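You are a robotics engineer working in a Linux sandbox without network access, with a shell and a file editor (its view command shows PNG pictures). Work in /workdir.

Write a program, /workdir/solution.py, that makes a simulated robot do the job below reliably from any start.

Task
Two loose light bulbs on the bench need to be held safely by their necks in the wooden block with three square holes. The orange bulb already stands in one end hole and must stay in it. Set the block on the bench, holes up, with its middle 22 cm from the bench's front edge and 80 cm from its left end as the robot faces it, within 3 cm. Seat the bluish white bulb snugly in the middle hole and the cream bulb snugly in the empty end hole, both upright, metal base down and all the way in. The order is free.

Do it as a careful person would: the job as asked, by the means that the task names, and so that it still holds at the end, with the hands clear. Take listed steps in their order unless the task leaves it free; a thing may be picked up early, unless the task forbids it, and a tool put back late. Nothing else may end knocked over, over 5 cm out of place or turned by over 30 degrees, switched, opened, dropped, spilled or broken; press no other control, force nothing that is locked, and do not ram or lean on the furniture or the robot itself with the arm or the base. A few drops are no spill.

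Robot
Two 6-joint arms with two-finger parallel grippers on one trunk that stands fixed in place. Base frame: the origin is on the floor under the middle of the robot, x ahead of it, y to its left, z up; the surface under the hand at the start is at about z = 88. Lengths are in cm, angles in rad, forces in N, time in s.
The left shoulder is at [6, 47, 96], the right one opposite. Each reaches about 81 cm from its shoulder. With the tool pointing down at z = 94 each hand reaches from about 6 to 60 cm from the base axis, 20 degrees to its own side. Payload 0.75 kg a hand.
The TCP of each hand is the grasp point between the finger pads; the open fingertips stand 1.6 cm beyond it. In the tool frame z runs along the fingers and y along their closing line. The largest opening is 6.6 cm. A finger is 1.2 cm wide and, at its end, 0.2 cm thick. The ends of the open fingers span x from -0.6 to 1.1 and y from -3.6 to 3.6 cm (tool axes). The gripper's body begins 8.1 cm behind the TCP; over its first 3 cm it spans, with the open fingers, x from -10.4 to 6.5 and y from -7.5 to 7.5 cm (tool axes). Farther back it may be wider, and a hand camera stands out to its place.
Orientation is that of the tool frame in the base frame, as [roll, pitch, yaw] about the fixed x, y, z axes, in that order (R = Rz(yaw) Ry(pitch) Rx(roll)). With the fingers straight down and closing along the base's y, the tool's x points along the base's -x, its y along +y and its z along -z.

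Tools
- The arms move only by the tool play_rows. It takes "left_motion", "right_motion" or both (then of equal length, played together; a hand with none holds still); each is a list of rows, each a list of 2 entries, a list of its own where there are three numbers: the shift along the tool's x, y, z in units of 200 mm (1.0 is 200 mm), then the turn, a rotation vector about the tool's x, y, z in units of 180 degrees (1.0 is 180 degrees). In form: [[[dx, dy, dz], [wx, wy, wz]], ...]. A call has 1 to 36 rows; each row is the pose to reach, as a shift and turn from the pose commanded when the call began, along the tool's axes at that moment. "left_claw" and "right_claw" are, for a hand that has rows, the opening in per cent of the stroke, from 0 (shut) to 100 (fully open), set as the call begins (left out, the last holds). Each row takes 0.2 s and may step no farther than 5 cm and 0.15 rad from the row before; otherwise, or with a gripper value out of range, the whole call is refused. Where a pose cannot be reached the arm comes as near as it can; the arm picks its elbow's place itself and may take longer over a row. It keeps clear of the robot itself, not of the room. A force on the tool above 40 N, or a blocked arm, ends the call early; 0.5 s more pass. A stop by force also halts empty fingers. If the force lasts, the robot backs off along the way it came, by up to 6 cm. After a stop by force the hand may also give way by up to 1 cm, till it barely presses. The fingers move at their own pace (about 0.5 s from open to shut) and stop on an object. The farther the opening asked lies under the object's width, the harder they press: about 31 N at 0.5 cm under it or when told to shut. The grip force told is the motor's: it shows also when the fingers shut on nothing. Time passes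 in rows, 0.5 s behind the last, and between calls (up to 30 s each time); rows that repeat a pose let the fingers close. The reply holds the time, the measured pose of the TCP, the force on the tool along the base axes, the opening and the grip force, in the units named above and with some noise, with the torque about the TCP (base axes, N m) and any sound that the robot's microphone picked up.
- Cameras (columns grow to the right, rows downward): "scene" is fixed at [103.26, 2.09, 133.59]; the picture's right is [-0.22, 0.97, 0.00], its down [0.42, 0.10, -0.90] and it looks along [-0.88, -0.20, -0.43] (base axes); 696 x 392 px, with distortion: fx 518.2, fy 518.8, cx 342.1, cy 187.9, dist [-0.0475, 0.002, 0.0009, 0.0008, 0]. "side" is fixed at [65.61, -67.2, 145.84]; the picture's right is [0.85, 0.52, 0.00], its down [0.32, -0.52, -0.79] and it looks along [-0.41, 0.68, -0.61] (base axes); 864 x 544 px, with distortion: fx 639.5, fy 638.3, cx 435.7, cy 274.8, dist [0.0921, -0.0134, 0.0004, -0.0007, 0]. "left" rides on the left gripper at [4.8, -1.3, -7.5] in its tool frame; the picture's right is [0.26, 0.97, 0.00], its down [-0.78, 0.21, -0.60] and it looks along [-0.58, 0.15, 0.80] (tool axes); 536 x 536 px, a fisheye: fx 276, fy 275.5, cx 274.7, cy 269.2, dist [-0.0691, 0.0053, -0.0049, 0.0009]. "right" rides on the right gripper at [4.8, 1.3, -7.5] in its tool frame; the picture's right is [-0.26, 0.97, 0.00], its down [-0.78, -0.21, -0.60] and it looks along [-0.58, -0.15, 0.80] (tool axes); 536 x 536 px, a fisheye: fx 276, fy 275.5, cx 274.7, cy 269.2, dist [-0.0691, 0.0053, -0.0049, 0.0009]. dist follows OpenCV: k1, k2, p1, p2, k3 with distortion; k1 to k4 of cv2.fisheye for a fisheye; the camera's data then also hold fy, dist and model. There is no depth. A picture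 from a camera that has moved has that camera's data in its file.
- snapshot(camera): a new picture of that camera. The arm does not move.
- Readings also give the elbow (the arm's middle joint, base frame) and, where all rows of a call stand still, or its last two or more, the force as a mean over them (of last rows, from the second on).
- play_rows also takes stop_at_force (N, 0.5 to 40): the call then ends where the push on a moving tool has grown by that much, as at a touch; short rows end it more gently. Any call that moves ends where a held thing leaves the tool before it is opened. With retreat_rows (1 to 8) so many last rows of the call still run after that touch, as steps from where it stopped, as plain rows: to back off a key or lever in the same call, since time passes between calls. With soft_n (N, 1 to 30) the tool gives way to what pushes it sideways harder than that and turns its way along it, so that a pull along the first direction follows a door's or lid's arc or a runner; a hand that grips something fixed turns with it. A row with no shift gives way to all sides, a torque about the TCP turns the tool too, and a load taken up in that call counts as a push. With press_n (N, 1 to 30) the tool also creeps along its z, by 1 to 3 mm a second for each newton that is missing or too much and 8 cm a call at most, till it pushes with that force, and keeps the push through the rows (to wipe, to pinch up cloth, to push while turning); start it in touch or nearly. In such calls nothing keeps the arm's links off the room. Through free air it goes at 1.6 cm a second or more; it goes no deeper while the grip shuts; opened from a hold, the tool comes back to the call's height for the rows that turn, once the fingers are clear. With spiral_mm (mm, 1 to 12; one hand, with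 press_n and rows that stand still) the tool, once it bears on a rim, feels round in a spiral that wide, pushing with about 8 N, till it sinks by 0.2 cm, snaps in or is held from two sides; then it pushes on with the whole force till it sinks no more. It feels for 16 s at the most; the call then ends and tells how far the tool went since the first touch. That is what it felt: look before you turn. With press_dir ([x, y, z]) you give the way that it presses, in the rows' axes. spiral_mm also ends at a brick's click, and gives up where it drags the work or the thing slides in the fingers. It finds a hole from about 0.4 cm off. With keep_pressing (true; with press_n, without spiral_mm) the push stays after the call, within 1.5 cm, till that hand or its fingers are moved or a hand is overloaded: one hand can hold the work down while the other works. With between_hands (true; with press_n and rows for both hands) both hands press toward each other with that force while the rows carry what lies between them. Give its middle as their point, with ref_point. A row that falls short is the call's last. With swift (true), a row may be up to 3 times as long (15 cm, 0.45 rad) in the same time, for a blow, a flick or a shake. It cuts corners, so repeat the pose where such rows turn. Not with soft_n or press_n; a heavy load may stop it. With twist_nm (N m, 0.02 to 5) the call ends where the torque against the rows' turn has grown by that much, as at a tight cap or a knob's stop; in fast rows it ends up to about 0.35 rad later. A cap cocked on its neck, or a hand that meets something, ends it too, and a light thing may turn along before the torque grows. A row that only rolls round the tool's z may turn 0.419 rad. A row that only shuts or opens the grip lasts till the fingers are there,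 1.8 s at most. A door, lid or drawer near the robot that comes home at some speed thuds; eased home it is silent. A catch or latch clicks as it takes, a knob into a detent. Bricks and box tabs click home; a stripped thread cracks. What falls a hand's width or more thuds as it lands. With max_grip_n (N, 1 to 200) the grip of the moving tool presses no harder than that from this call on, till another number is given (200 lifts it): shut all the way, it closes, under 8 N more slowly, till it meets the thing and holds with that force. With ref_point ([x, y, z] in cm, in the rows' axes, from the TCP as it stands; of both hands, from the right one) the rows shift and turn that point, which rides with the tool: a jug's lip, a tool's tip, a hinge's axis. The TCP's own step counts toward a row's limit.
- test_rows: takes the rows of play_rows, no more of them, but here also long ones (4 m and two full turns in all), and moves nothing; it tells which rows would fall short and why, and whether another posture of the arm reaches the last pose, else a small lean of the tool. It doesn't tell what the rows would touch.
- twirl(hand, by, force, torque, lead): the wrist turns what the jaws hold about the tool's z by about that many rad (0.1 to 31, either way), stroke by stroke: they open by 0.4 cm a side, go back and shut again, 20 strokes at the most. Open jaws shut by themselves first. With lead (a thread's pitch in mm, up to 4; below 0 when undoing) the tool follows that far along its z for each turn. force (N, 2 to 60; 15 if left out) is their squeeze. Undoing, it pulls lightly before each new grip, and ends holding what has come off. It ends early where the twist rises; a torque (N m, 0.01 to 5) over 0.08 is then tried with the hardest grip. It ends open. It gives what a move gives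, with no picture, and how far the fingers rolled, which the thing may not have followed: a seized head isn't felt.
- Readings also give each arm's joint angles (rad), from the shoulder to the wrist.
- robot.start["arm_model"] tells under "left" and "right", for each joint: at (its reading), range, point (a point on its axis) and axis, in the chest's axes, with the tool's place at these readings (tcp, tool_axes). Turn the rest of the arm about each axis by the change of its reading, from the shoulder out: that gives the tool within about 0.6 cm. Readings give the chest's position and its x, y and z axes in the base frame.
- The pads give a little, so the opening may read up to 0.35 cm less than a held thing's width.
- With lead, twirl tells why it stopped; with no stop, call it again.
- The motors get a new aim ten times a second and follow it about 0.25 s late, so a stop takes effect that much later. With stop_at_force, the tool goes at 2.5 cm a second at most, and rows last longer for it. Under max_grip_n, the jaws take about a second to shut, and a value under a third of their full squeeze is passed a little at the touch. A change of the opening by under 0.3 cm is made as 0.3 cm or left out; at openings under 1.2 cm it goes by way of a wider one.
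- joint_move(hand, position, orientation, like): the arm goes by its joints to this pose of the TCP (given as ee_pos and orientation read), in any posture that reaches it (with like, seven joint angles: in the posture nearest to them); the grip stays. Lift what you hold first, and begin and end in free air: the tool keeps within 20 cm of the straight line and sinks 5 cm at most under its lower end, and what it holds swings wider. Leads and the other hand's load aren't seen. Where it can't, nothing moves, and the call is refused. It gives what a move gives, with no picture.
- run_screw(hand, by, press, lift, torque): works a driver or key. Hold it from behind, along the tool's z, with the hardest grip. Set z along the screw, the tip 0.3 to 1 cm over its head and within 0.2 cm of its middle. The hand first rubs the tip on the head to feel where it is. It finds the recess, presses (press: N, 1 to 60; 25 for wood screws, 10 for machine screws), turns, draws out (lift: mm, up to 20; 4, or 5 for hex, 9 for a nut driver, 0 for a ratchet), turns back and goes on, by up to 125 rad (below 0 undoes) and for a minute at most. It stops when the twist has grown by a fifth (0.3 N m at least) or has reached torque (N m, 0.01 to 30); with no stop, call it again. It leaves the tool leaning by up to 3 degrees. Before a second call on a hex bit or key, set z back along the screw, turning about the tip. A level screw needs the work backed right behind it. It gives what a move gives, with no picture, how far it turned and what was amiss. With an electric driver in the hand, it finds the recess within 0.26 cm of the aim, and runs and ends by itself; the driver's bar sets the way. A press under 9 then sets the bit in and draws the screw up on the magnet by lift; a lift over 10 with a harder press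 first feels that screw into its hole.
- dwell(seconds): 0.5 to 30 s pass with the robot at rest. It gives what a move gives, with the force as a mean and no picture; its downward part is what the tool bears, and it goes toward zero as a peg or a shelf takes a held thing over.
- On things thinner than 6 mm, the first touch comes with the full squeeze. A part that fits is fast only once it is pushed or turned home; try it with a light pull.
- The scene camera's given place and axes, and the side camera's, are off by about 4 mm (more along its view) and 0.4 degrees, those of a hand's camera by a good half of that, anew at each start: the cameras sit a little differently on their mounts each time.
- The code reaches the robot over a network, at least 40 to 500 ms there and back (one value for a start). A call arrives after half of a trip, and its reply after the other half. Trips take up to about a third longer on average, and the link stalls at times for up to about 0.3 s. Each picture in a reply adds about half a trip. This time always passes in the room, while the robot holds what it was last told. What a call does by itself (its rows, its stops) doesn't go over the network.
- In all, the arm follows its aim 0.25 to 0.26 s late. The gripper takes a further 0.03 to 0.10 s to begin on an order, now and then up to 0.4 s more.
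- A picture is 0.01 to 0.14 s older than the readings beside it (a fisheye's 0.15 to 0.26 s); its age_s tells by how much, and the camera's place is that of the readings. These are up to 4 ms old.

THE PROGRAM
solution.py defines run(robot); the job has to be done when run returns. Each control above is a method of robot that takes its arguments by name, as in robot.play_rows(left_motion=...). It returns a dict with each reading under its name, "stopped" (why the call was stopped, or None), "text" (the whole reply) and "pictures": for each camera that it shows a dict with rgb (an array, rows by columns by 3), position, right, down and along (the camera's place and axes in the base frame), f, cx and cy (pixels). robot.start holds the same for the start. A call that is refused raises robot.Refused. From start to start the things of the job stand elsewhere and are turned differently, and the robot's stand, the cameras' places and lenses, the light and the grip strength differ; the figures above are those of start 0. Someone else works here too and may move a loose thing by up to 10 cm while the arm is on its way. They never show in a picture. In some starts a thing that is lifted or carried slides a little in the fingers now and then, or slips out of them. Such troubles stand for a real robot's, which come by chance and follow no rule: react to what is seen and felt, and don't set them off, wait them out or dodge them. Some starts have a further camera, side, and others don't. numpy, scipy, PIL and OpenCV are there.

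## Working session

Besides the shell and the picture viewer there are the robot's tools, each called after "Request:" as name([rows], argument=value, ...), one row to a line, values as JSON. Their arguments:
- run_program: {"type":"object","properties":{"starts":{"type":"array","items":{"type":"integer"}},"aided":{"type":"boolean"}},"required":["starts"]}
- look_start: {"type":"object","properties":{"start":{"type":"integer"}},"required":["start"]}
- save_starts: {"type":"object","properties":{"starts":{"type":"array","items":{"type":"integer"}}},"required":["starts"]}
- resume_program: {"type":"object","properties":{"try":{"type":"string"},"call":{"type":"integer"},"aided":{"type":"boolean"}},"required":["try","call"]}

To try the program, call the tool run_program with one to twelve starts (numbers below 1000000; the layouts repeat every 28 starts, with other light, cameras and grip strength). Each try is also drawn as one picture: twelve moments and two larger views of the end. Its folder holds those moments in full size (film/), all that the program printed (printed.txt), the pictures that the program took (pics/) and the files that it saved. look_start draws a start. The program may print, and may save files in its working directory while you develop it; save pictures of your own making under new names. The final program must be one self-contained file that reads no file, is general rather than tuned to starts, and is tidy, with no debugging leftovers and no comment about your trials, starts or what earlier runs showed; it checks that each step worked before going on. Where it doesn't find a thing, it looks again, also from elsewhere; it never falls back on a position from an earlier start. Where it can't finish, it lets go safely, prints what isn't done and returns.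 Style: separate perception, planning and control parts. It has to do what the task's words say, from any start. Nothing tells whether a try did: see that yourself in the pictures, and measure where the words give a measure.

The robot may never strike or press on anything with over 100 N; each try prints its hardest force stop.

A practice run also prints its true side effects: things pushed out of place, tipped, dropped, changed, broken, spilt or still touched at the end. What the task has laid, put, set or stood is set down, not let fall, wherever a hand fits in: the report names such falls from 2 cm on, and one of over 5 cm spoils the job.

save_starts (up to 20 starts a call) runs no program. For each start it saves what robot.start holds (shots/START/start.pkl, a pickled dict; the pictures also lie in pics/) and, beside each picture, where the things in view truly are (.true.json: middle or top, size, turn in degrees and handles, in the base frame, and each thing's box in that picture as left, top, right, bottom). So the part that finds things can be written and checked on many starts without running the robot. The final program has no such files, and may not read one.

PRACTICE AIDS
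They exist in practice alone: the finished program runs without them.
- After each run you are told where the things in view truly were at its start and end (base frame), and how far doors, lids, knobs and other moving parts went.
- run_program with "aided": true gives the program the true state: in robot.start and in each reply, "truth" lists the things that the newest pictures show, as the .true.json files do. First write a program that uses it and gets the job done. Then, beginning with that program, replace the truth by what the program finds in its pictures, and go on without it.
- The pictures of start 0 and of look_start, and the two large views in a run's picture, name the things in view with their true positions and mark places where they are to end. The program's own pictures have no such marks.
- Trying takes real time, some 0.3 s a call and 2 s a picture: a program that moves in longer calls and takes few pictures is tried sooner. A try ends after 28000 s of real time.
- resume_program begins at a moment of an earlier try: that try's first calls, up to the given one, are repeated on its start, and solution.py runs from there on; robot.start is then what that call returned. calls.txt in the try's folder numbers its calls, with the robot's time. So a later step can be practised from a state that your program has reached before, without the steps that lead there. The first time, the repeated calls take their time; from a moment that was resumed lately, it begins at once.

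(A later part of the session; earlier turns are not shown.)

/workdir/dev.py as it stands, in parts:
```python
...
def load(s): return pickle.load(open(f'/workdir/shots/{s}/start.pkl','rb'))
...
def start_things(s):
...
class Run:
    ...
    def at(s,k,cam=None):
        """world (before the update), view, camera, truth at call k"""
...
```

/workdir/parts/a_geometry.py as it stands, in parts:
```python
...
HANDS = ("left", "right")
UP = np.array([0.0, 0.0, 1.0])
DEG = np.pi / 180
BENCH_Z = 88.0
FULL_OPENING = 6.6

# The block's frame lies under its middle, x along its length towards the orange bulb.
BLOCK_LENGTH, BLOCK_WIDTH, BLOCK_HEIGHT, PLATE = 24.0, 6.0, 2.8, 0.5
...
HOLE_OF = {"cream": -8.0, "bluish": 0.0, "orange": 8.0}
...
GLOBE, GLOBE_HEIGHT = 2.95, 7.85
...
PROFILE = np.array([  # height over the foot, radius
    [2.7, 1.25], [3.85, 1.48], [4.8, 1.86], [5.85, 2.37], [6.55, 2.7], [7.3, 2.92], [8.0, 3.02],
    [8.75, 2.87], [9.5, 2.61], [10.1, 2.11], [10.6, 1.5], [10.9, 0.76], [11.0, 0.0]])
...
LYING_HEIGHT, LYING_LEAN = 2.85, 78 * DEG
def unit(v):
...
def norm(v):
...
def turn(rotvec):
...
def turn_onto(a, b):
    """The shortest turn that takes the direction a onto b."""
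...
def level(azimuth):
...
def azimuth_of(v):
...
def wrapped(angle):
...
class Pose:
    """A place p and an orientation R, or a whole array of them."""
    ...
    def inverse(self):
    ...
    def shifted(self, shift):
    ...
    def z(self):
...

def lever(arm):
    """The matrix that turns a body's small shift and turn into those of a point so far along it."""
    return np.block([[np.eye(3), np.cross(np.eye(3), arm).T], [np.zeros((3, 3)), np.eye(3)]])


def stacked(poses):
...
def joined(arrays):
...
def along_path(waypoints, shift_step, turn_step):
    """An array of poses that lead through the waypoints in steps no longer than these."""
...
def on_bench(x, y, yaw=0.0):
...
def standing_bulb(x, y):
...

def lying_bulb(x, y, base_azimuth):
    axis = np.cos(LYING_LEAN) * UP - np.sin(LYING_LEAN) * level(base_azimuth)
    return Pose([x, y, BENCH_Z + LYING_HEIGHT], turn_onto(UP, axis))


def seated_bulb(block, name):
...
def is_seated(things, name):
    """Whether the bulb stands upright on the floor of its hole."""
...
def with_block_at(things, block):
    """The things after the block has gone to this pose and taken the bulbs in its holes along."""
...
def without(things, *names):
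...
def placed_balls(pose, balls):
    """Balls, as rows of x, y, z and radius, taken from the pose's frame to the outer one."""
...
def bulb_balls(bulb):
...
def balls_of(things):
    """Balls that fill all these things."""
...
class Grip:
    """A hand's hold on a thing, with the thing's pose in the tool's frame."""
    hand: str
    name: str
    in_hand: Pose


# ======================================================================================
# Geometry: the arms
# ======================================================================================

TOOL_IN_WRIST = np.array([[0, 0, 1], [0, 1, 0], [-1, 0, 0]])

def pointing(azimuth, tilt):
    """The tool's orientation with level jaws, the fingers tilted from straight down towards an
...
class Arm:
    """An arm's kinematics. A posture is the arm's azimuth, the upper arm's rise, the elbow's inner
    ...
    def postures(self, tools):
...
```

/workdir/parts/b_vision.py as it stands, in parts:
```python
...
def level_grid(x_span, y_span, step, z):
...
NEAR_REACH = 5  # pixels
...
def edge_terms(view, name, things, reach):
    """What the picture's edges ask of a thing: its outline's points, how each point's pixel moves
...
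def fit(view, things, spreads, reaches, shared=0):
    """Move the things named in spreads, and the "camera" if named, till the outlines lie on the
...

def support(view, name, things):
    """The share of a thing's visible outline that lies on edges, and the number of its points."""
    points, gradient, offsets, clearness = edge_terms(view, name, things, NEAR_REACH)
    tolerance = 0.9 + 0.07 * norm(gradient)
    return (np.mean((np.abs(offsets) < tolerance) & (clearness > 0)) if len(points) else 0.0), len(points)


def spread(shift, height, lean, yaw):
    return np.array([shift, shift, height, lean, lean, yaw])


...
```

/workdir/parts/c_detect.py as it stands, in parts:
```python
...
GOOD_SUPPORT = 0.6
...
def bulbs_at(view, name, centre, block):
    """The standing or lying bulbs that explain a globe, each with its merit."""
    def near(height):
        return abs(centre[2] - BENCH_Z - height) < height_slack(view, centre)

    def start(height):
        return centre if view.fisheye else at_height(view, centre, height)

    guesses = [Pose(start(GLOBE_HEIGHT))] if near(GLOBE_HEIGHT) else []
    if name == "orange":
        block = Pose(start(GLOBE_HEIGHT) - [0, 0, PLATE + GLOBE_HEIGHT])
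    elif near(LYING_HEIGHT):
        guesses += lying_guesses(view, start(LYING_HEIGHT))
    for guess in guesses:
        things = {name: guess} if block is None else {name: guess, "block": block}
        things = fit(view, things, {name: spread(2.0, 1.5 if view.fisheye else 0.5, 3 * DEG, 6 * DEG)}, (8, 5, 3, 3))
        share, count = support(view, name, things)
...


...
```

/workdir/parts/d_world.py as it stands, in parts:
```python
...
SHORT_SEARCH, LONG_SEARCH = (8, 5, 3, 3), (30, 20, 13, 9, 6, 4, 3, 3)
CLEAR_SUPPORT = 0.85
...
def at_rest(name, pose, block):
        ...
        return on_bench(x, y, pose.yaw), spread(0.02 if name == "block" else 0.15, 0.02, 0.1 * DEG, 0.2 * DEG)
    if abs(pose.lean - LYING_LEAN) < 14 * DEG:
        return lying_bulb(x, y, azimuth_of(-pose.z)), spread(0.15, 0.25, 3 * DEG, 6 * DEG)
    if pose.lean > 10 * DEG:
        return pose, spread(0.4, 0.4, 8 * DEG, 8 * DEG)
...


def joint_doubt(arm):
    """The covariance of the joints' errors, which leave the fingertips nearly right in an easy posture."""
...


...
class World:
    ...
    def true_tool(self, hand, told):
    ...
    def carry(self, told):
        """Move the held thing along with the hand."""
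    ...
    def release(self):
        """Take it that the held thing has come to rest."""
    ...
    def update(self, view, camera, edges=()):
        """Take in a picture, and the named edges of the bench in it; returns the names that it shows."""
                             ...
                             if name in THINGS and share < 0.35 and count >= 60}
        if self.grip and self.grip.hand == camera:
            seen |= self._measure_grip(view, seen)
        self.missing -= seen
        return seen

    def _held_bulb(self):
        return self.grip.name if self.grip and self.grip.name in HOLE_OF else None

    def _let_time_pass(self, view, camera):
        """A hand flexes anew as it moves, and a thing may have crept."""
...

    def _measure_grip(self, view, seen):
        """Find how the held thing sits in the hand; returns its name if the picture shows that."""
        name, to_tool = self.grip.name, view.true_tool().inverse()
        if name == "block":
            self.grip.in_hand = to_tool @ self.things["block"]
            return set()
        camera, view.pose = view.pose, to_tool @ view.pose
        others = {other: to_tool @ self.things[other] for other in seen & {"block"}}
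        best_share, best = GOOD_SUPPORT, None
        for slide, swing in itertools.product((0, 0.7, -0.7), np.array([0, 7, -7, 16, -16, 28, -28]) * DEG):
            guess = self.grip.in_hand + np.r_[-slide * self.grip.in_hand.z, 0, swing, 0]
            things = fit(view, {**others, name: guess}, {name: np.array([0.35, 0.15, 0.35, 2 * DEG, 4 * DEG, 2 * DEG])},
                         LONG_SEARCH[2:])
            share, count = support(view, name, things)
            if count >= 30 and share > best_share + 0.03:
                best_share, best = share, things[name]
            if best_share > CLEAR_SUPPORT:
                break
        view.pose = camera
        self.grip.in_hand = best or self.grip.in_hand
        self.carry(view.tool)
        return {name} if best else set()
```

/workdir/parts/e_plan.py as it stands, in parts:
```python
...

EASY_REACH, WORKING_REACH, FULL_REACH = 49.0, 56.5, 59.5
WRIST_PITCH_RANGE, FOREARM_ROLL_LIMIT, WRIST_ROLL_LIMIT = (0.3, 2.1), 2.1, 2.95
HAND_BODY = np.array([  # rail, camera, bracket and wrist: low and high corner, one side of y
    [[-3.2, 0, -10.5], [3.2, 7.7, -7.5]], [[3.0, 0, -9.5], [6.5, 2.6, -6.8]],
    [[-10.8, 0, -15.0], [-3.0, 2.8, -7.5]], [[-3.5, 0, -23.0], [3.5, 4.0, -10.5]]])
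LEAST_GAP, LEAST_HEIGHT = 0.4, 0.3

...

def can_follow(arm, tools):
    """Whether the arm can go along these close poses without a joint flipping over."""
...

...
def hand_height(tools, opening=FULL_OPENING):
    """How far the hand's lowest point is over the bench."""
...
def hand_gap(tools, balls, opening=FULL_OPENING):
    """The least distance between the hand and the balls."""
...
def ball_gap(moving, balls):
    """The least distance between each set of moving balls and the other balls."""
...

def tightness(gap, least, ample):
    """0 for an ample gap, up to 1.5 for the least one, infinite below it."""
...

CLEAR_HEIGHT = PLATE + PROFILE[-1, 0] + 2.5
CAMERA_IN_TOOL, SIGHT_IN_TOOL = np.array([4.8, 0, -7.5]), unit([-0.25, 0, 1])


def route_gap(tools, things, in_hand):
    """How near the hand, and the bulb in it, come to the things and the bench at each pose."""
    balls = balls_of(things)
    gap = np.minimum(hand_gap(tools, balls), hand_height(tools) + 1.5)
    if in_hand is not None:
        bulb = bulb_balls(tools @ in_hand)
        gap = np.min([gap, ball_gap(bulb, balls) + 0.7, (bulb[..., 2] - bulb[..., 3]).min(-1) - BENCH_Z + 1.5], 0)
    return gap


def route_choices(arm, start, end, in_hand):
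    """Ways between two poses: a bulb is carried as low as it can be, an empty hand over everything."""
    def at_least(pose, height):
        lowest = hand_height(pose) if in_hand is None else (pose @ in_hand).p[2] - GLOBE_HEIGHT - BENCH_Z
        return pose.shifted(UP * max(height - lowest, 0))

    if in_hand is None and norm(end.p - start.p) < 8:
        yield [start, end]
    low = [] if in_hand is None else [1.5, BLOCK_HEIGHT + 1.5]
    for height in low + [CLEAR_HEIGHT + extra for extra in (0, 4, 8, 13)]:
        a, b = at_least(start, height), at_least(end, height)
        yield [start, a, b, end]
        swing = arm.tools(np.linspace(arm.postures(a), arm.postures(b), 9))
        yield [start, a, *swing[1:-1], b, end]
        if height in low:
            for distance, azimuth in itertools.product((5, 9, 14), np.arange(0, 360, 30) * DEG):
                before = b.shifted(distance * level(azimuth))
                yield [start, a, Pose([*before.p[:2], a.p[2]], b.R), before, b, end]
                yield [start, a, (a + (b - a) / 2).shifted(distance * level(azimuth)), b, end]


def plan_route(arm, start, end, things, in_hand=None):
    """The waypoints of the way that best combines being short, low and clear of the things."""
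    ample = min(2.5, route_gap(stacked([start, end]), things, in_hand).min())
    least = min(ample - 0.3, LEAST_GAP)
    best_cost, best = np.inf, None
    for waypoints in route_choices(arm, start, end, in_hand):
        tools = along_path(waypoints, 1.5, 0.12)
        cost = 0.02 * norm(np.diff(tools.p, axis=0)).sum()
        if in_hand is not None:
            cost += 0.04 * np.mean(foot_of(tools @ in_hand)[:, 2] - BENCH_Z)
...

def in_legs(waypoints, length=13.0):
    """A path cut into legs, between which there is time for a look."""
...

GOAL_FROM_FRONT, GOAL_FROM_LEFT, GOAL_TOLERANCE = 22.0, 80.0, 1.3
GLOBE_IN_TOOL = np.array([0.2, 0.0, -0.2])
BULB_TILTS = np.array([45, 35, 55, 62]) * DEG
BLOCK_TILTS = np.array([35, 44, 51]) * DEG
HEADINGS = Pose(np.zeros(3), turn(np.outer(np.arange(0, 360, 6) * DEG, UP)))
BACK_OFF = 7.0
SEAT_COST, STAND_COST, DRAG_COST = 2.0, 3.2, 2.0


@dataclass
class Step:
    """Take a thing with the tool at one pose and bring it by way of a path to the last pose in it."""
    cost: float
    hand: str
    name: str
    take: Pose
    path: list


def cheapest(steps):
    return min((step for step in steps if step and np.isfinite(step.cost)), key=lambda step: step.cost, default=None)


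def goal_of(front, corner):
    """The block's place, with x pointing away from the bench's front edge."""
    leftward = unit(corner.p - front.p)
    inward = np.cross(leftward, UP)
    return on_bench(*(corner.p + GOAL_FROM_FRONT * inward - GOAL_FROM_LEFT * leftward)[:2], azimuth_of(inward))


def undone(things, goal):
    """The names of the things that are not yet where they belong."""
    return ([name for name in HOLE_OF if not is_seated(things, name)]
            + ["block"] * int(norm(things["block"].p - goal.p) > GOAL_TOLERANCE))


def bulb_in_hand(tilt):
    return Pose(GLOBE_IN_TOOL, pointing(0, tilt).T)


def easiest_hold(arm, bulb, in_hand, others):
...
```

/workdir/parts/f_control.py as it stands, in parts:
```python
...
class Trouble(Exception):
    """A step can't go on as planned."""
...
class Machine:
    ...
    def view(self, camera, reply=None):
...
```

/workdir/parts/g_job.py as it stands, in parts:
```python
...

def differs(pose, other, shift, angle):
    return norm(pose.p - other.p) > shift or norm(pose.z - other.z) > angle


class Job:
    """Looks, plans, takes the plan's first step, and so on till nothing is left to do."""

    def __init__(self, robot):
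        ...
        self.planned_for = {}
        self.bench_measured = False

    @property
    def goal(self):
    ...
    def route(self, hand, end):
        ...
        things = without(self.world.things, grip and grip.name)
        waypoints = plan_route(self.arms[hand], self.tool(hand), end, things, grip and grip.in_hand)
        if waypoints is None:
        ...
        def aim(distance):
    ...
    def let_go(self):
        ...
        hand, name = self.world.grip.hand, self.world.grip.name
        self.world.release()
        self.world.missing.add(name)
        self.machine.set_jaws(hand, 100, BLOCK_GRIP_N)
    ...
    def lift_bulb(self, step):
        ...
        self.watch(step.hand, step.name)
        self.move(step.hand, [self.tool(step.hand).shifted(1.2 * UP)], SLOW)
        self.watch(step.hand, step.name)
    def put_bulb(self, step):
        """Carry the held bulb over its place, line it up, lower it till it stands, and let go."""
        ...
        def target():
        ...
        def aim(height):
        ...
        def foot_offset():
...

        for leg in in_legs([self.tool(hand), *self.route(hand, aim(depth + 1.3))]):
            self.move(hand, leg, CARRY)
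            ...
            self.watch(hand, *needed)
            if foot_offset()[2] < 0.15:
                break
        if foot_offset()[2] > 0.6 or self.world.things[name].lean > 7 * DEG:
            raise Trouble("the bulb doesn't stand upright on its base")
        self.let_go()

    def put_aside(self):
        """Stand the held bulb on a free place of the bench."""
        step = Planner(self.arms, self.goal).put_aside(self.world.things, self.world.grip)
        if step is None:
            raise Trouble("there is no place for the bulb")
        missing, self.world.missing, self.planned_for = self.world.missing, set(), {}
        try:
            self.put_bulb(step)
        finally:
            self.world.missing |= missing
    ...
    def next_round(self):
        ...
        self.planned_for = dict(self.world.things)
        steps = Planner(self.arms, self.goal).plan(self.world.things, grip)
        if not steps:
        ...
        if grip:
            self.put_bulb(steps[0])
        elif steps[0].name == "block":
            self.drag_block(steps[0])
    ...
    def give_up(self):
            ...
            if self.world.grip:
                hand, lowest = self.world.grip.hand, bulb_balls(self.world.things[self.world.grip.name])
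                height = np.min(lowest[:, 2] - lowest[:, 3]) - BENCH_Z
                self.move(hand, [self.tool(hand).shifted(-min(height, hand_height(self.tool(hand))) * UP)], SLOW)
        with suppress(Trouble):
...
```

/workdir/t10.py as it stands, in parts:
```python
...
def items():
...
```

```bash
cd /workdir; mkdir -p parts_v2; cp parts/*.py parts_v2/; python3 - <<'EOF'
p='/workdir/parts/e_plan.py'; s=open(p).read()

a=s.index('EASY_REACH, WORKING_REACH'); b=s.index('HAND_BODY')
s=s[:a]+'''EASY_REACH, WORKING_REACH, FULL_REACH = 49.0, 58.5, 59.8
WRIST_PITCH_RANGE, FOREARM_ROLL_LIMIT, WRIST_ROLL_LIMIT = (0.22, 2.16), 2.4, 2.98
'''+s[b:]
a=s.index('LEAST_GAP, LEAST_HEIGHT'); b=s.index('def can_follow')
s=s[:a]+'''

def limit_cost(*margins):
    """0 while all margins are over 1, rising steeply under that, and infinite from 0 down."""
    margin = np.min(margins, axis=0)
    return np.where(margin > 0, 4 * np.clip(1 - margin, 0, 1) ** 2, np.inf)


def strain(arm, tools, reach=WORKING_REACH):
    """0 for an easy pose, more for a stretched or twisted arm, infinite beyond its limits."""
    wrists = arm.wrists(tools)
    forearm_roll, pitch, wrist_roll = np.abs(np.moveaxis(arm.postures(tools)[..., 3:], -1, 0))
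    return ((np.maximum(norm(wrists) - EASY_REACH, 0) / 7) ** 2 + 2 * np.maximum(0.6 - pitch, 0)
            + 0.1 * forearm_roll ** 2 + 0.03 * wrist_roll ** 2
            + limit_cost((reach - norm(wrists)) / 3, (norm(wrists[..., :2]) - 12) / 3,
                         (pitch - WRIST_PITCH_RANGE[0]) / 0.2, (WRIST_PITCH_RANGE[1] - pitch) / 0.15,
                         (FOREARM_ROLL_LIMIT - forearm_roll) / 0.4, (WRIST_ROLL_LIMIT - wrist_roll) / 0.2))


'''+s[b:]
a=s.index('def tightness'); b=s.index('# ====',a)
s=s[:a]+'''def bulb_height(bulbs):
    """How far a bulb's lowest point is over the bench."""
    balls = bulb_balls(bulbs)
    return (balls[..., 2] - balls[..., 3]).min(-1) - BENCH_Z


def tightness(gap):
    return 0.6 * np.maximum(2 - gap, 0) ** 2 + limit_cost((gap + 0.1) / 0.5)


def awkwardness(arm, sweeps, balls):
    """The cost of each row of tool poses: how strained the arm is and how near the hand comes to things."""
    cost = strain(arm, sweeps).max(-1) + limit_cost(hand_height(sweeps).min(-1) / 0.5)
    possible = np.isfinite(cost)
    cost[possible] += tightness(hand_gap(sweeps[possible], balls).min(-1))
    return cost


'''+s[b:]

a=s.index('def route_gap'); b=s.index('def in_legs')
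s=s[:a]+'''def route_gap(tools, things, in_hand):
    """How near the hand, and the bulb in it, come to the things and the bench at each pose."""
    balls = balls_of(things)
    gap = np.minimum(hand_gap(tools, balls), hand_height(tools) + 1.5)
    if in_hand is None:
        return gap
    bulbs = tools @ in_hand
    return np.min([gap, ball_gap(bulb_balls(bulbs), balls) + 0.7, bulb_height(bulbs) + 1.5], 0)


def route_choices(arm, start, end, in_hand):
    """Ways between two poses, the lowest first: an empty hand goes over everything, a bulb needn't."""
    def at_least(tools, height):
        lowest = hand_height(tools)
        if in_hand is not None:
            lowest = np.minimum(lowest, bulb_height(tools @ in_hand))
        return tools.shifted(np.maximum(height - lowest, 0)[..., None] * UP)

    if in_hand is None and norm(end.p - start.p) < 8:
        yield [start, end]
    low = [] if in_hand is None else [CARRY_HEIGHT, BLOCK_HEIGHT + CARRY_HEIGHT]
    for height in low + [CLEAR_HEIGHT + extra for extra in (0, 4, 8, 13)]:
        a, b = at_least(start, height), at_least(end, height)
        middles = [along_path([a, b], 6, 0.3), arm.tools(np.linspace(arm.postures(a), arm.postures(b), 9))]
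        for distance, azimuth in itertools.product((5, 9, 14) if height in low else (), np.arange(0, 360, 30) * DEG):
            aside = distance * level(azimuth)
            for corners in ([Pose([*b.p[:2], a.p[2]] + aside, b.R), b.shifted(aside)], [(a + (b - a) / 2).shifted(aside)]):
                middles.append([a, *corners, b])
        for middle in middles:
            yield [start, *at_least(along_path(middle, 20, 0.3), height), end]


def plan_route(arm, start, end, things, in_hand=None):
    """The cost and the waypoints of the way that best combines being short, low and clear of the things."""
    ample = min(2.5, route_gap(stacked([start, end]), things, in_hand).min())
    least = min(ample - 0.3, 0.3)
    best_cost, best = np.inf, None
    for waypoints in route_choices(arm, start, end, in_hand):
        tools = along_path(waypoints, 1.5, 0.12)
        cost = 0.02 * (norm(np.diff(tools.p, axis=0)).sum() - norm(end.p - start.p))
        if in_hand is not None:
            heights = bulb_height(tools @ in_hand)
            cost += 0.04 * np.mean(heights) + 0.4 * max(heights.max() - SAFE_FALL, 0)
        if cost < best_cost and can_follow(arm, tools):
            gap = route_gap(tools, things, in_hand).min()
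            cost += np.inf if gap < least else max(ample - gap, 0) ** 2 / max(gap, 0.3)
            if cost < best_cost:
                best_cost, best = cost, waypoints
        if best_cost < 0.35:
            break
    return best_cost, best


'''+s[b:]
s=s.replace('''CLEAR_HEIGHT = PLATE + PROFILE[-1, 0] + 2.5
''','''CLEAR_HEIGHT = PLATE + PROFILE[-1, 0] + 2.5
CARRY_HEIGHT, SAFE_FALL = 1.5, 5.0
''')
s=s.replace('''CAMERA_IN_TOOL, SIGHT_IN_TOOL = np.array([4.8, 0, -7.5]), unit([-0.25, 0, 1])''','''SIGHT_IN_TOOL = unit([-0.25, 0, 1])''')

a=s.index('GOAL_FROM_FRONT, GOAL_FROM_LEFT')
s=s[:a]+'''GOAL_FROM_FRONT, GOAL_FROM_LEFT, GOAL_TOLERANCE = 22.0, 80.0, 1.3
GLOBE_IN_TOOL = np.array([0.2, 0.0, -0.2])
BULB_TILTS = np.array([45, 35, 55, 62]) * DEG
LYING_TILTS = np.array([-43, -33, -23, -14, 0, 15, 30, 45]) * DEG
BLOCK_TILTS = np.array([35, 44, 51]) * DEG
HEADINGS = Pose(np.zeros(3), turn(np.outer(np.arange(0, 360, 6) * DEG, UP)))
BACK_OFF = 7.0
SEAT_COST, STAND_COST, LAY_COST, DRAG_COST = 2.0, 3.2, 4.5, 2.0
MOST_STATES = 150


@dataclass
class Step:
    """Take a thing with the tool at one pose and bring it by way of a path to the last pose in it."""
    cost: float
    hand: str = None
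    name: str = None
    take: Pose = None
    path: list = None


def goal_of(front, corner):
    """The block's place, with x pointing away from the bench's front edge."""
    leftward = unit(corner.p - front.p)
    inward = np.cross(leftward, UP)
    return on_bench(*(corner.p + GOAL_FROM_FRONT * inward - GOAL_FROM_LEFT * leftward)[:2], azimuth_of(inward))


def undone(things, goal):
    """The names of the things that are not yet where they belong."""
    return ([name for name in HOLE_OF if not is_seated(things, name)]
            + ["block"] * int(norm(things["block"].p - goal.p) > GOAL_TOLERANCE))


def hold_costs(arm, tools, others):
    """The cost of taking or leaving a bulb with the tool at each of these poses."""
    backed = tools.backed(BACK_OFF)
    sweeps = stacked([tools, tools.backed(BACK_OFF / 2), backed, backed.shifted(4 * UP), tools.shifted(3.5 * UP)])
    sweeps = Pose(sweeps.p.swapaxes(0, 1), sweeps.R.swapaxes(0, 1))
    return awkwardness(arm, sweeps, balls_of(others)) + 4 * np.abs(tools.R[:, 2, 1])


def bulb_holds(bulb):
    """Sets of tool poses that grip the globe; all poses of a set give the same grip."""
    if bulb.lean < 45 * DEG:
        orientations = [(bulb @ HEADINGS).R @ pointing(0, tilt) for tilt in BULB_TILTS]
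    else:
        rolls = turn(np.outer(np.array([0, 12, -12, 24, -24]) * DEG, bulb.z))
        orientations = [rolls @ pointing(azimuth_of(bulb.z) + twist * DEG, tilt)
                        for twist in (0, 20, -20, 180, 160, -160) for tilt in LYING_TILTS]
    return [Pose(bulb.p, R) @ Pose(-GLOBE_IN_TOOL) for R in orientations]


def block_holds():
    """The tool's poses in the block's frame that grip a collar from outside."""
    return stacked([Pose([x, 0, BLOCK_HEIGHT] - 1.2 * level(azimuth), pointing(azimuth, tilt))
                    for x in HOLE_OF.values() for azimuth in np.arange(4) * np.pi / 2 for tilt in BLOCK_TILTS])


class Planner:
    """Searches for the cheapest series of steps that seats the bulbs and brings the block to the goal.
    Where reach or room is short, it takes the block or a bulb to some other place first. A step is
    worked out in drafts of rising cost, and only as long as it may still be the best."""

    def __init__(self, arms, goal, steps_taken):
        self.arms, self.goal = arms, goal
        self.detour_cost = 0.4 * max(steps_taken - 4, 0)
        self.block_holds = block_holds()

    def plan(self, start, grip=None, only_put_aside=False):
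        """The steps, beginning with any grip that a hand has; None if there are none."""
        order, queue, visited = itertools.count(), [], set()
        lying = [name for name in HOLE_OF if start[name].lean > 45 * DEG]

        def consider(steps, things, drafts, remaining):
            estimate = sum(step.cost for step in steps) + remaining
            if np.isfinite(estimate):
                heapq.heappush(queue, (estimate, next(order), steps, things, drafts, remaining))

        def expand(steps, things, choices):
            for after, alternatives in choices:
                remaining = 2.5 * len(undone(after, self.goal)) + 4 * sum(after[name] is start[name] for name in lying)
                for drafts in alternatives:
                    consider([*steps, next(drafts)], after, drafts, remaining)

        expand([], start, self._choices(start, grip, may_seat=not only_put_aside))
        while queue and len(visited) < MOST_STATES:
            _, _, steps, things, drafts, remaining = heapq.heappop(queue)
            key = np.round([[*pose.p, *10 * pose.z, 10 * pose.R[0, 0] * (name == "block")]
                            for name, pose in things.items()]).astype(int).tobytes()
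            if key in visited:
                continue
            if draft := next(drafts, None):
                consider([*steps[:-1], draft], things, drafts, remaining)
            elif only_put_aside or not undone(things, self.goal):
                return steps
            else:
                visited.add(key)
                expand(steps, things, self._choices(things))
        return None

    def _choices(self, things, grip=None, may_seat=True):
        """For each next move: the things after it, and the drafts of each way to make it."""
        for name in [grip.name] if grip else [name for name in HOLE_OF if not is_seated(things, name)]:
            others = without(things, name)
            grips = [(0, grip, None)] if grip else list(self._grips(things[name], name, others))
            places = [(SEAT_COST, seated_bulb(things["block"], name))] * may_seat
            for cost, place in places + list(self._spare_places(things[name], others)):
                cost += 0.005 * norm(place.p - things[name].p)
                yield {**things, name: place}, [
                    self._carry(cost + take_cost, way, take, things[name], place, others)
                    for take_cost, way, take in grips if cost >= STAND_COST or shows_base(way.in_hand)]
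        for block in () if grip else self._block_places(things["block"]):
            yield with_block_at(things, block), [self._drag(things, block)]

    def _grips(self, bulb, name, others):
        """The ways to take a bulb, each as its cost, the grip and the tool's pose."""
        for (hand, arm), tools in itertools.product(self.arms.items(), bulb_holds(bulb)):
            costs = hold_costs(arm, tools, others)
            take = tools[np.argmin(costs)]
            in_hand = take.inverse() @ bulb
            if np.isfinite(costs.min()):
                yield costs.min() + 0.6 * norm(in_hand.z - pointing(0, BULB_TILTS[0])[2]), Grip(hand, name, in_hand), take

    def _spare_places(self, bulb, others):
        """Free places to stand a bulb, and to lay one that doesn't stand so that it is easy to take."""
        spots = [standing_bulb(self.goal.p[0] + x, y) for x, y in itertools.product((-12, -6, 0), range(-36, 37, 8))]
        balls = balls_of(others)
        yield from ((STAND_COST + self.detour_cost, spot) for spot in spots if ball_gap(bulb_balls(spot), balls) > 3)
        for arm in self.arms.values() if bulb.lean > 45 * DEG else ():
            lying = [lying_bulb(*spot.p[:2], azimuth_of(spot.p - arm.shoulder) + side * 70 * DEG)
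                     for spot in sorted(spots, key=lambda spot: abs(norm(spot.p - arm.shoulder) - 38)) for side in (1, -1)]
            free = (place for place in lying if ball_gap(bulb_balls(place), balls) > 5)
            yield from ((LAY_COST + self.detour_cost, place) for place in itertools.islice(free, 6))

    def _carry(self, cost, grip, take, bulb, place, others):
        yield Step(cost)
        arm, tools = self.arms[grip.hand], place @ HEADINGS @ grip.in_hand.inverse()
        costs = hold_costs(arm, tools, others)
        leave = tools[np.argmin(costs)]
        yield Step(cost + costs.min())
        lift = (BLOCK_HEIGHT - PLATE) * (cost < STAND_COST) + CARRY_HEIGHT
        route_cost, _ = plan_route(arm, bulb @ grip.in_hand.inverse(), leave.shifted(lift * UP), others, grip.in_hand)
        yield Step(cost + costs.min() + route_cost, grip.hand, grip.name, take, [leave @ grip.in_hand])

    def _block_places(self, block):
        lengthwise = self.goal.yaw + np.pi / 2 * np.sign(wrapped(block.yaw - self.goal.yaw))
        places = [(*self.goal.p[:2], lengthwise + twist * DEG) for twist in (0, -15, 15)]
        places += [(self.goal.p[0] + x, y, lengthwise + twist * DEG)
                   for x, y, twist in itertools.product((-10, -4), range(-15, 20, 8), (0, -20))]
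        return [on_bench(*place) for place in places if norm(place[:2] - block.p[:2]) > GOAL_TOLERANCE]

    def _block_paths(self, start, end):
        """Paths that first draw the block out from the other things at the back of the bench."""
        clear_x = self.goal.p[0] + 2
        for x in sorted({min(start.p[0], clear_x), end.p[0], self.goal.p[0] - 8}, reverse=True):
            drawn = start.shifted([x - start.p[0], 0, 0])
            yield [start, drawn, end]
            if abs(x - end.p[0]) > 2:
                yield [start, drawn, end.shifted([x - end.p[0], 0, 0]), end]

    def _drag(self, things, end):
        start = things["block"]
        base_cost = DRAG_COST + 1.5 * abs(np.cos(end.yaw - self.goal.yaw)) + self.detour_cost * (norm(end.p - self.goal.p) > 1)
        yield Step(base_cost + 0.015 * norm(end.p - start.p))
        riders = {name: start.inverse() @ pose for name, pose in things.items() if name == "block" or is_seated(things, name)}
        own, loose = balls_of(riders), balls_of(without(things, *riders))
        paths = []
        for path in self._block_paths(start, end):
            blocks = along_path(path, 2.0, 0.12)
            travel = np.r_[0, np.cumsum(norm(np.diff(blocks.p, axis=0)))]
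            gaps = np.minimum(ball_gap(placed_balls(blocks, own), loose), 10)
            gaps += max(2.2 - gaps[0], 0) * np.maximum(1 - travel / 6, 0)
            paths.append((base_cost + tightness(gaps.min() - 0.8) + 0.015 * travel[-1], path[1:], blocks))
        yield Step(min(cost for cost, _, _ in paths))
        steps = [Step(np.inf)]
        for hand, arm in self.arms.items():
            for hold in self.block_holds[np.isfinite(strain(arm, start @ self.block_holds) + strain(arm, end @ self.block_holds))]:
                entry = stacked([hold.backed(BACK_OFF * share) for share in (0, 0.5, 1)])
                gripped = (own[:, 2] < BLOCK_HEIGHT) & (np.abs(own[:, 0] - hold.p[0]) < 4)
                hold_cost = 0.5 * tightness(hand_gap(entry, own[~gripped]).min())
                for cost, path, blocks in paths:
                    if cost + hold_cost < min(step.cost for step in steps):
                        sweep = joined([start @ entry, blocks @ hold, end @ entry])[None]
                        steps.append(Step(cost + hold_cost + awkwardness(arm, sweep, loose)[0], hand, "block", start @ hold, path))
        yield min(steps, key=lambda step: step.cost)
'''
open(p,'w').write(s)

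p='/workdir/parts/a_geometry.py'; s=open(p).read()
s=s.replace('''    in_hand: Pose

''','''    in_hand: Pose


def shows_base(in_hand):
    """Whether the hand's camera sees a held bulb's base beside its globe."""
    return in_hand.z @ unit(CAMERA_IN_TOOL - in_hand.p) < np.cos(45 * DEG) and in_hand.z[0] < 0

''',1)
s=s.replace("FULL_OPENING = 6.6\n","FULL_OPENING = 6.6\nCAMERA_IN_TOOL = np.array([4.8, 0, -7.5])\n")
s=s.replace('''def lying_bulb(x, y, base_azimuth):
    axis = np.cos(LYING_LEAN) * UP - np.sin(LYING_LEAN) * level(base_azimuth)
''','''def lying_bulb(x, y, base_azimuth, lean=LYING_LEAN):
    axis = np.cos(lean) * UP - np.sin(lean) * level(base_azimuth)
''')
open(p,'w').write(s)
EOF
cat > t16.py <<'EOF'
from dev import *
d=load(0); A={h:Arm(d['arm_model'][h],Pose(d['chest position'],np.array(d['chest axes']).T)) for h in HANDS}
def desc(st):
    t=st.take; e=st.path[-1]; kind='D' if st.name=='block' else 'lay' if e.lean>1 else 'S' if e.p[2]>96.1 else 'st'
    return f"{st.hand[0].upper()}{st.name[:3]} {st.cost:.1f} {kind}"+(f"({e.p[0]:.0f},{e.p[1]:.0f})" if kind!='S' else '')+(f"y{e.yaw/DEG:.0f}" if kind=='D' and abs(e.yaw/DEG-90)>3 else '')
def layout(s):
    T=start_things(s); c=T.pop('corner'); return T,goal_of(c.shifted([0,-70,0]),c)
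if __name__=='__main__':
  for s in range(*map(int,sys.argv[1].split(':'))):
    T,goal=layout(s); t=time.time(); P=Planner(A,goal,0).plan(T)
    print(s,f'{time.time()-t:.0f}s',' | '.join(map(desc,P)) if P else None,flush=True)
EOF
export OMP_NUM_THREADS=1; (python3 t16.py 0:14 > tmp/p1.txt 2>&1 &  python3 t16.py 14:28 > tmp/p2.txt 2>&1; wait); cat tmp/p1.txt tmp/p2.txt
```

```text
0 1s Rblu 2.5 S | Rcre 2.4 S | Rblo 2.5 D(47,-5)
1 7s Rblo 2.7 D(47,5)y75 | Lblu 4.0 S | Rcre 2.5 S
2 1s Rblu 3.0 S | Rcre 2.5 S | Rblo 2.8 D(52,0)
3 4s Rblo 2.9 D(47,5)y75 | Lblu 3.9 S | Rcre 2.5 S
4 2s Rblu 3.8 S | Rcre 2.4 S | Lblo 2.6 D(47,15)
5 3s Rblu 3.7 S | Rblo 2.4 D(47,-5) | Rcre 2.4 S
6 15s Lblu 3.7 st(40,-4) | Rblu 2.5 S | Rcre 2.4 S | Rblo 2.8 D(52,-5)
7 2s Rblu 3.2 S | Rcre 2.5 S | Rblo 3.7 D(52,5)
8 1s Rblu 2.5 S | Rcre 2.4 S | Rblo 2.4 D(52,-5)
9 1s Rblo 2.3 D(47,-5) | Rblu 2.5 S | Rcre 2.4 S
10 2s Rcre 2.4 S | Rblo 2.9 D(52,0)y75 | Lblu 5.0 S
11 11s Rcre 2.4 S | Rblo 3.6 D(57,0)y75 | Lblu 5.6 S
12 1s Rblu 3.1 S | Rcre 2.4 S | Lblo 2.5 D(47,15)
13 3s Rblo 2.9 D(47,-5) | Rblu 3.8 S | Rcre 2.4 S
14 15s Lblu 3.6 st(45,4) | Rblu 2.8 S | Rcre 2.5 S | Rblo 3.0 D(57,-5)
15 2s Rblu 2.7 S | Rcre 2.4 S | Rblo 2.8 D(52,0)
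16 2s Rblu 2.8 S | Rcre 2.4 S | Rblo 2.9 D(52,5)y75
17 1s Rblu 2.8 S | Rcre 2.5 S | Rblo 2.5 D(47,5)
18 1s Rblu 2.8 S | Rcre 2.4 S | Rblo 2.6 D(52,0)
19 2s Rblu 2.6 S | Rcre 2.4 S | Rblo 2.6 D(52,0)
20 1s Rcre 2.3 S | Rblo 3.2 D(52,10)y75 | Lblu 4.2 S
21 4s Rblu 3.9 S | Rcre 2.6 S | Rblo 3.3 D(52,10)y75
22 3s Rcre 2.4 S | Rblo 2.5 D(47,5) | Lblu 4.4 S
23 9s Lblu 3.5 st(35,4) | Rblu 2.4 S | Rcre 2.4 S | Rblo 2.5 D(47,5)
24 1s Rblu 3.0 S | Rcre 2.6 S | Rblo 2.8 D(57,-5)
25 2s Rcre 2.3 S | Rblo 2.9 D(47,-5)y75 | Lblu 5.3 S
26 11s Rcre 2.6 S | Rblo 5.0 D(52,5)y75 | Lblu 4.4 S
27 3s Rcre 2.3 S | Rblo 2.5 D(47,5) | Lblu 4.6 S
```

```bash
cd /workdir; python3 - <<'EOF'
p='/workdir/parts/e_plan.py'; s=open(p).read()
s=s.replace('''                cost += 0.005 * norm(place.p - things[name].p)
                yield {**things, name: place}, [
                    self._carry(cost + take_cost, way, take, things[name], place, others)
                    for take_cost, way, take in grips if cost >= STAND_COST or shows_base(way.in_hand)]
''','''                cost += 0.005 * norm(place.p - things[name].p)
                after = {**things, name: place}
                yield after, [self._carry(cost + take_cost, way, take, things[name], after)
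                              for take_cost, way, take in grips if shows_base(way.in_hand) or not is_seated(after, name)]
''')
s=s.replace('''    def _carry(self, cost, grip, take, bulb, place, others):
        yield Step(cost)
        arm, tools = self.arms[grip.hand], place @ HEADINGS @ grip.in_hand.inverse()
''','''    def _carry(self, cost, grip, take, bulb, after):
        yield Step(cost)
        arm, others = self.arms[grip.hand], without(after, grip.name)
        tools = after[grip.name] @ HEADINGS @ grip.in_hand.inverse()
''')
s=s.replace("lift = (BLOCK_HEIGHT - PLATE) * (cost < STAND_COST) + CARRY_HEIGHT","lift = (BLOCK_HEIGHT - PLATE) * is_seated(after, grip.name) + CARRY_HEIGHT")
open(p,'w').write(s)
EOF
cat > t18.py <<'EOF'
# Monte-Carlo of plans with a toppled bulb
from t16 import *
def case(seed):
    g=np.random.default_rng(seed); T,goal=layout(seed%28); front=goal.p[0]-22
    name,other=g.permutation(['cream','bluish']).tolist()
    if g.random()<0.4: T[other]=seated_bulb(T['block'],other)
    if g.random()<0.3: T=with_block_at(T,on_bench(*goal.p[:2],np.pi/2))
    for _ in range(500):
        p=T[name].p+g.uniform(3,12)*level(g.uniform(0,7)); b=lying_bulb(*p[:2],g.uniform(0,2*np.pi))
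        if front+0.5<p[0]<front+28 and ball_gap(bulb_balls(b),balls_of(without(T,name)))>0.2: break
    T[name]=b
    if ball_gap(bulb_balls(T[other]),balls_of(without(T,other)))<0.5 and not is_seated(T,other): return None
    return T,goal,name
if __name__=='__main__':
  for seed in range(*map(int,sys.argv[1].split(':'))):
    c=case(seed)
    if not c: continue
    T,goal,name=c; t=time.time(); P=Planner(A,goal,0).plan(T); b=T[name]
    print('FAIL' if not P else 'HARD' if max(p.cost for p in P)>7 else 'ok',seed,f'{time.time()-t:.0f}s',name[:3],b.p[:2].round(),f'az{azimuth_of(-b.z)/DEG:.0f} gap{ball_gap(bulb_balls(b),balls_of(without(T,name))):.1f}',' | '.join(map(desc,P)) if P else None,flush=True)
EOF
export OMP_NUM_THREADS=1; nohup python3 t18.py 0:100 > tmp/mc1.txt 2>&1 &
sleep 1; echo started
```

```text
started
```

```bash
cd /workdir; python3 - <<'EOF'
p='/workdir/parts/d_world.py'; s=open(p).read()
s=s.replace('''    if abs(pose.lean - LYING_LEAN) < 14 * DEG:
        return lying_bulb(x, y, azimuth_of(-pose.z)), spread(0.15, 0.25, 3 * DEG, 6 * DEG)
''','''    if pose.lean > 60 * DEG and pose.p[2] < BENCH_Z + LYING_HEIGHT + 1.2:
        return lying_bulb(x, y, azimuth_of(-pose.z), min(pose.lean, LYING_LEAN)), spread(0.15, 0.2, 4 * DEG, 6 * DEG)
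''')
s=s.replace('''        if self.grip and self.grip.hand == camera:
            seen |= self._measure_grip(view, seen)
        self.missing -= seen
        return seen
''','''        self.missing -= seen
        if self.grip and self.grip.hand == camera:
            seen |= self._measure_grip(view, seen)
        elif self._held_bulb() in self.missing:
            self._measure_swing(view)
        return seen
''')
a=s.index('    def _measure_grip')
s=s[:a]+'''    def _measure_grip(self, view, seen):
        """Find how the held thing sits in the hand; returns its name if the picture shows that. A bulb
        that has swung till its globe hides its base counts as missing."""
        name, before, tool = self.grip.name, self.grip.in_hand, view.true_tool()
        if name == "block":
            self.grip.in_hand = tool.inverse() @ self.things["block"]
            return set()
        others = {other: self.things[other] for other in seen & {"block"}}
        in_hand, share = fit_held(view, tool, others, name, [before])
        if share < CLEAR_SUPPORT or not shows_base(in_hand):
            end_on = Pose(before.p, turn_onto(UP, CAMERA_IN_TOOL - before.p))
            slides = level_grid((-1.6, 1.7), (-0.8, 1.7), 0.8, 0).reshape(-1, 3)[:, [0, 2, 1]]
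            globe, _ = fit_held(view, tool, others, name, end_on.shifted(slides))
            in_hand, share = fit_held(view, tool, others, name, swings(Pose(globe.p, before.R), 10 * DEG))
        if share < GOOD_SUPPORT:
            return set()
        self.grip.in_hand = in_hand
        self.carry(view.tool)
        if shows_base(in_hand):
            self.missing.discard(name)
        elif differs(in_hand, before, 0.5, 8 * DEG):
            self.missing.add(name)
        return {name}

    def _measure_swing(self, view):
        """Look for the base of the held bulb where the hand's own camera doesn't see it."""
        name, before = self.grip.name, self.grip.in_hand
        tool = self.things[name] @ before.inverse()
        guesses = [guess for guess in swings(before, 5 * DEG) if not shows_base(guess)]
        in_hand, share = fit_held(view, tool, without(self.things, name), name, guesses or [before])
        things = {**self.things, name: tool @ in_hand}
        if share > GOOD_SUPPORT and supported_stem(view, name, things) >= 18:
            self.grip.in_hand = Pose(before.p, in_hand.R)
            self.things[name] = tool @ self.grip.in_hand
            self.missing.discard(name)
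'''
s=s.replace('''def joint_doubt(arm):''','''def swings(in_hand, step):
    """A held bulb's pose, and those to which it can swing about the line between the fingers."""
    angles = sorted(np.arange(-70 * DEG, 71 * DEG, step), key=abs)
    return Pose(in_hand.p, turn(np.outer(angles, [0, 1, 0])) @ in_hand.R)


def fit_held(view, tool, others, name, guesses):
    """The held bulb's pose in the tool's frame that fits best, and its support; earlier guesses win ties."""
    world_view, view.pose = view.pose, tool.inverse() @ view.pose
    others = {other: tool.inverse() @ pose for other, pose in others.items()}
    best_merit, best = -np.inf, None
    for guess in guesses:
        things = fit(view, {**others, name: guess}, {name: np.array([0.35, 0.15, 0.35, 2 * DEG, 4 * DEG, 2 * DEG])},
                     LONG_SEARCH[2:] if view.fisheye else SHORT_SEARCH[1:])
        share, count = support(view, name, things)
        if count * (share - 0.5) > best_merit + 1.5:
            best_merit, best = count * (share - 0.5), (things[name], share * (count >= 25))
    view.pose = world_view
    return best


def joint_doubt(arm):''')
open(p,'w').write(s)

p='/workdir/parts/b_vision.py'; s=open(p).read()
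a=s.index('def support('); b=s.index('def spread(')
s=s[:a]+'''def on_edges(view, name, things):
    """The points of a thing's visible outline, and whether each lies on an edge."""
    points, gradient, offsets, clearness = edge_terms(view, name, things, NEAR_REACH)
    return points, (np.abs(offsets) < 0.9 + 0.07 * norm(gradient)) & (clearness > 0)


def support(view, name, things):
    """The share of a thing's visible outline that lies on edges, and the number of its points."""
    points, supported = on_edges(view, name, things)
    return supported.sum() / max(len(points), 1), len(points)


def supported_stem(view, name, things):
    """How many points of a bulb's neck and base lie on edges."""
    points, supported = on_edges(view, name, things)
    return np.sum(supported & (norm(points - things[name].p) > GLOBE + 0.5))


'''+s[b:]
open(p,'w').write(s)

p='/workdir/parts/c_detect.py'; s=open(p).read()
s=s.replace("{name: spread(2.0, 1.5 if view.fisheye else 0.5, 3 * DEG, 6 * DEG)}","{name: spread(2.0, 1.5 if view.fisheye else 0.5, (5 if guess.lean else 3) * DEG, 6 * DEG)}")
open(p,'w').write(s)

p='/workdir/parts/a_geometry.py'; s=open(p).read()
s=s.replace('''def lever(arm):''','''def differs(pose, other, shift, angle):
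    """Whether the places lie farther apart than shift, or the z axes by more than angle."""
    return norm(pose.p - other.p) > shift or norm(pose.z - other.z) > angle


def lever(arm):''')
s=s.replace("np.cos(45 * DEG) and in_hand.z[0] < 0","np.cos(42 * DEG) and in_hand.z[0] < 0")
open(p,'w').write(s)

p='/workdir/parts/g_job.py'; s=open(p).read()
s=s.replace('''def differs(pose, other, shift, angle):
    return norm(pose.p - other.p) > shift or norm(pose.z - other.z) > angle


''','')
s=s.replace("        self.bench_measured = False\n","        self.bench_measured = False\n        self.steps_taken = 0\n")
s=s.replace("        waypoints = plan_route(","        _, waypoints = plan_route(")
s=s.replace('''        step = Planner(self.arms, self.goal).put_aside(self.world.things, self.world.grip)
        if step is None:
            raise Trouble("there is no place for the bulb")
''','''        steps = Planner(self.arms, self.goal, 0).plan(self.world.things, self.world.grip, only_put_aside=True)
        if not steps:
            raise Trouble("there is no place for the bulb")
''')
s=s.replace('''            self.put_bulb(step)
        finally:''','''            self.put_bulb(steps[0])
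        finally:''')
s=s.replace("steps = Planner(self.arms, self.goal).plan(self.world.things, grip)","steps = Planner(self.arms, self.goal, self.steps_taken).plan(self.world.things, grip)")
s=s.replace('''        self.world.release()
''','''        self.steps_taken += 1
        self.world.release()
''')
s=s.replace('''            if foot_offset()[2] < 0.15:
                break
        if foot_offset()[2] > 0.6 or self.world.things[name].lean > 7 * DEG:
            raise Trouble("the bulb doesn't stand upright on its base")
''','''            way_left = bulb_height(self.world.things[name]) - bulb_height(target())
            if way_left < 0.15:
                break
        if way_left > 0.6 or differs(self.world.things[name], target(), 1.5, 7 * DEG):
            raise Trouble("the bulb doesn't come to rest as it should")
''')
s=s.replace('''                hand, lowest = self.world.grip.hand, bulb_balls(self.world.things[self.world.grip.name])
                height = np.min(lowest[:, 2] - lowest[:, 3]) - BENCH_Z
''','''                hand, height = self.world.grip.hand, bulb_height(self.world.things[self.world.grip.name])
''')
s=s.replace("self.tool(step.hand).shifted(1.2 * UP)","self.tool(step.hand).shifted(CARRY_HEIGHT * UP)")
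s=s.replace("aim(depth + 1.3)","aim(depth + CARRY_HEIGHT)")
open(p,'w').write(s)
EOF
cat > t19.py <<'EOF'
from dev import *
r=Run('013_start5')
for k in (144,147,150,153,157,161):
    w,v,c,T=r.at(k); t=time.time(); seen=w.update(v,c); g=w.grip.in_hand
    print(k,f'{time.time()-t:.1f}s',seen,w.missing,g.p.round(2),g.z.round(2),shows_base(g))
EOF
export OMP_NUM_THREADS=1; python3 t19.py; cat tmp/mc1.txt | awk '{c[$1]++} END{for(k in c) print k,c[k]}'; grep -v "^ok" tmp/mc1.txt | cut -c1-170
```

```text
144 0.1s {'cream'} set() [ 0.15  0.04 -0.27] [-0.59  0.   -0.81] True
147 0.1s {'cream'} set() [ 0.15  0.02 -0.22] [-0.58  0.   -0.81] True
150 1.2s {'cream'} {'cream'} [1.19 0.07 0.5 ] [ 0.08  0.   -1.  ] False
153 3.8s {'cream'} set() [1.22 0.06 0.47] [-0.15 -0.02 -0.99] False
157 1.2s {'cream'} set() [1.24 0.04 0.5 ] [-0.15 -0.02 -0.99] False
161 3.7s {'cream'} set() [1.22 0.07 0.51] [-0.15 -0.02 -0.99] False
ok 18
FAIL 1
FAIL 11 36s blu [44. 20.] az-26 gap18.1 None
```

```bash
cd /workdir; sleep 500; cat tmp/mc1.txt | awk '{c[$1]++} END{for(k in c) print k,c[k]}'; grep -v "^ok" tmp/mc1.txt | cut -c1-170
```

```text
HARD 5
ok 91
FAIL 3
FAIL 11 36s blu [44. 20.] az-26 gap18.1 None
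HARD 25 8s blu [52. 17.] az70 gap9.0 Lblu 11.7 S
HARD 30 9s blu [44. 12.] az-128 gap2.0 Lblu 9.5 S | Rcre 2.5 S
FAIL 39 38s cre [ 46. -22.] az-75 gap10.8 None
HARD 47 43s blu [45.  4.] az115 gap8.6 Lblu 7.6 st(40,4) | Rblu 2.7 S | Rcre 2.4 S | Rblo 2.6 D(52,0)
HARD 54 14s cre [ 56. -17.] az164 gap8.0 Rcre 8.4 S | Lblu 5.2 S
HARD 90 19s blu [54. 10.] az45 gap21.1 Lblu 8.9 st(40,4) | Rblu 2.8 S | Rcre 2.4 S | Rblo 2.8 D(52,-5)
FAIL 95 26s cre [ 43. -15.] az172 gap9.0 None
```

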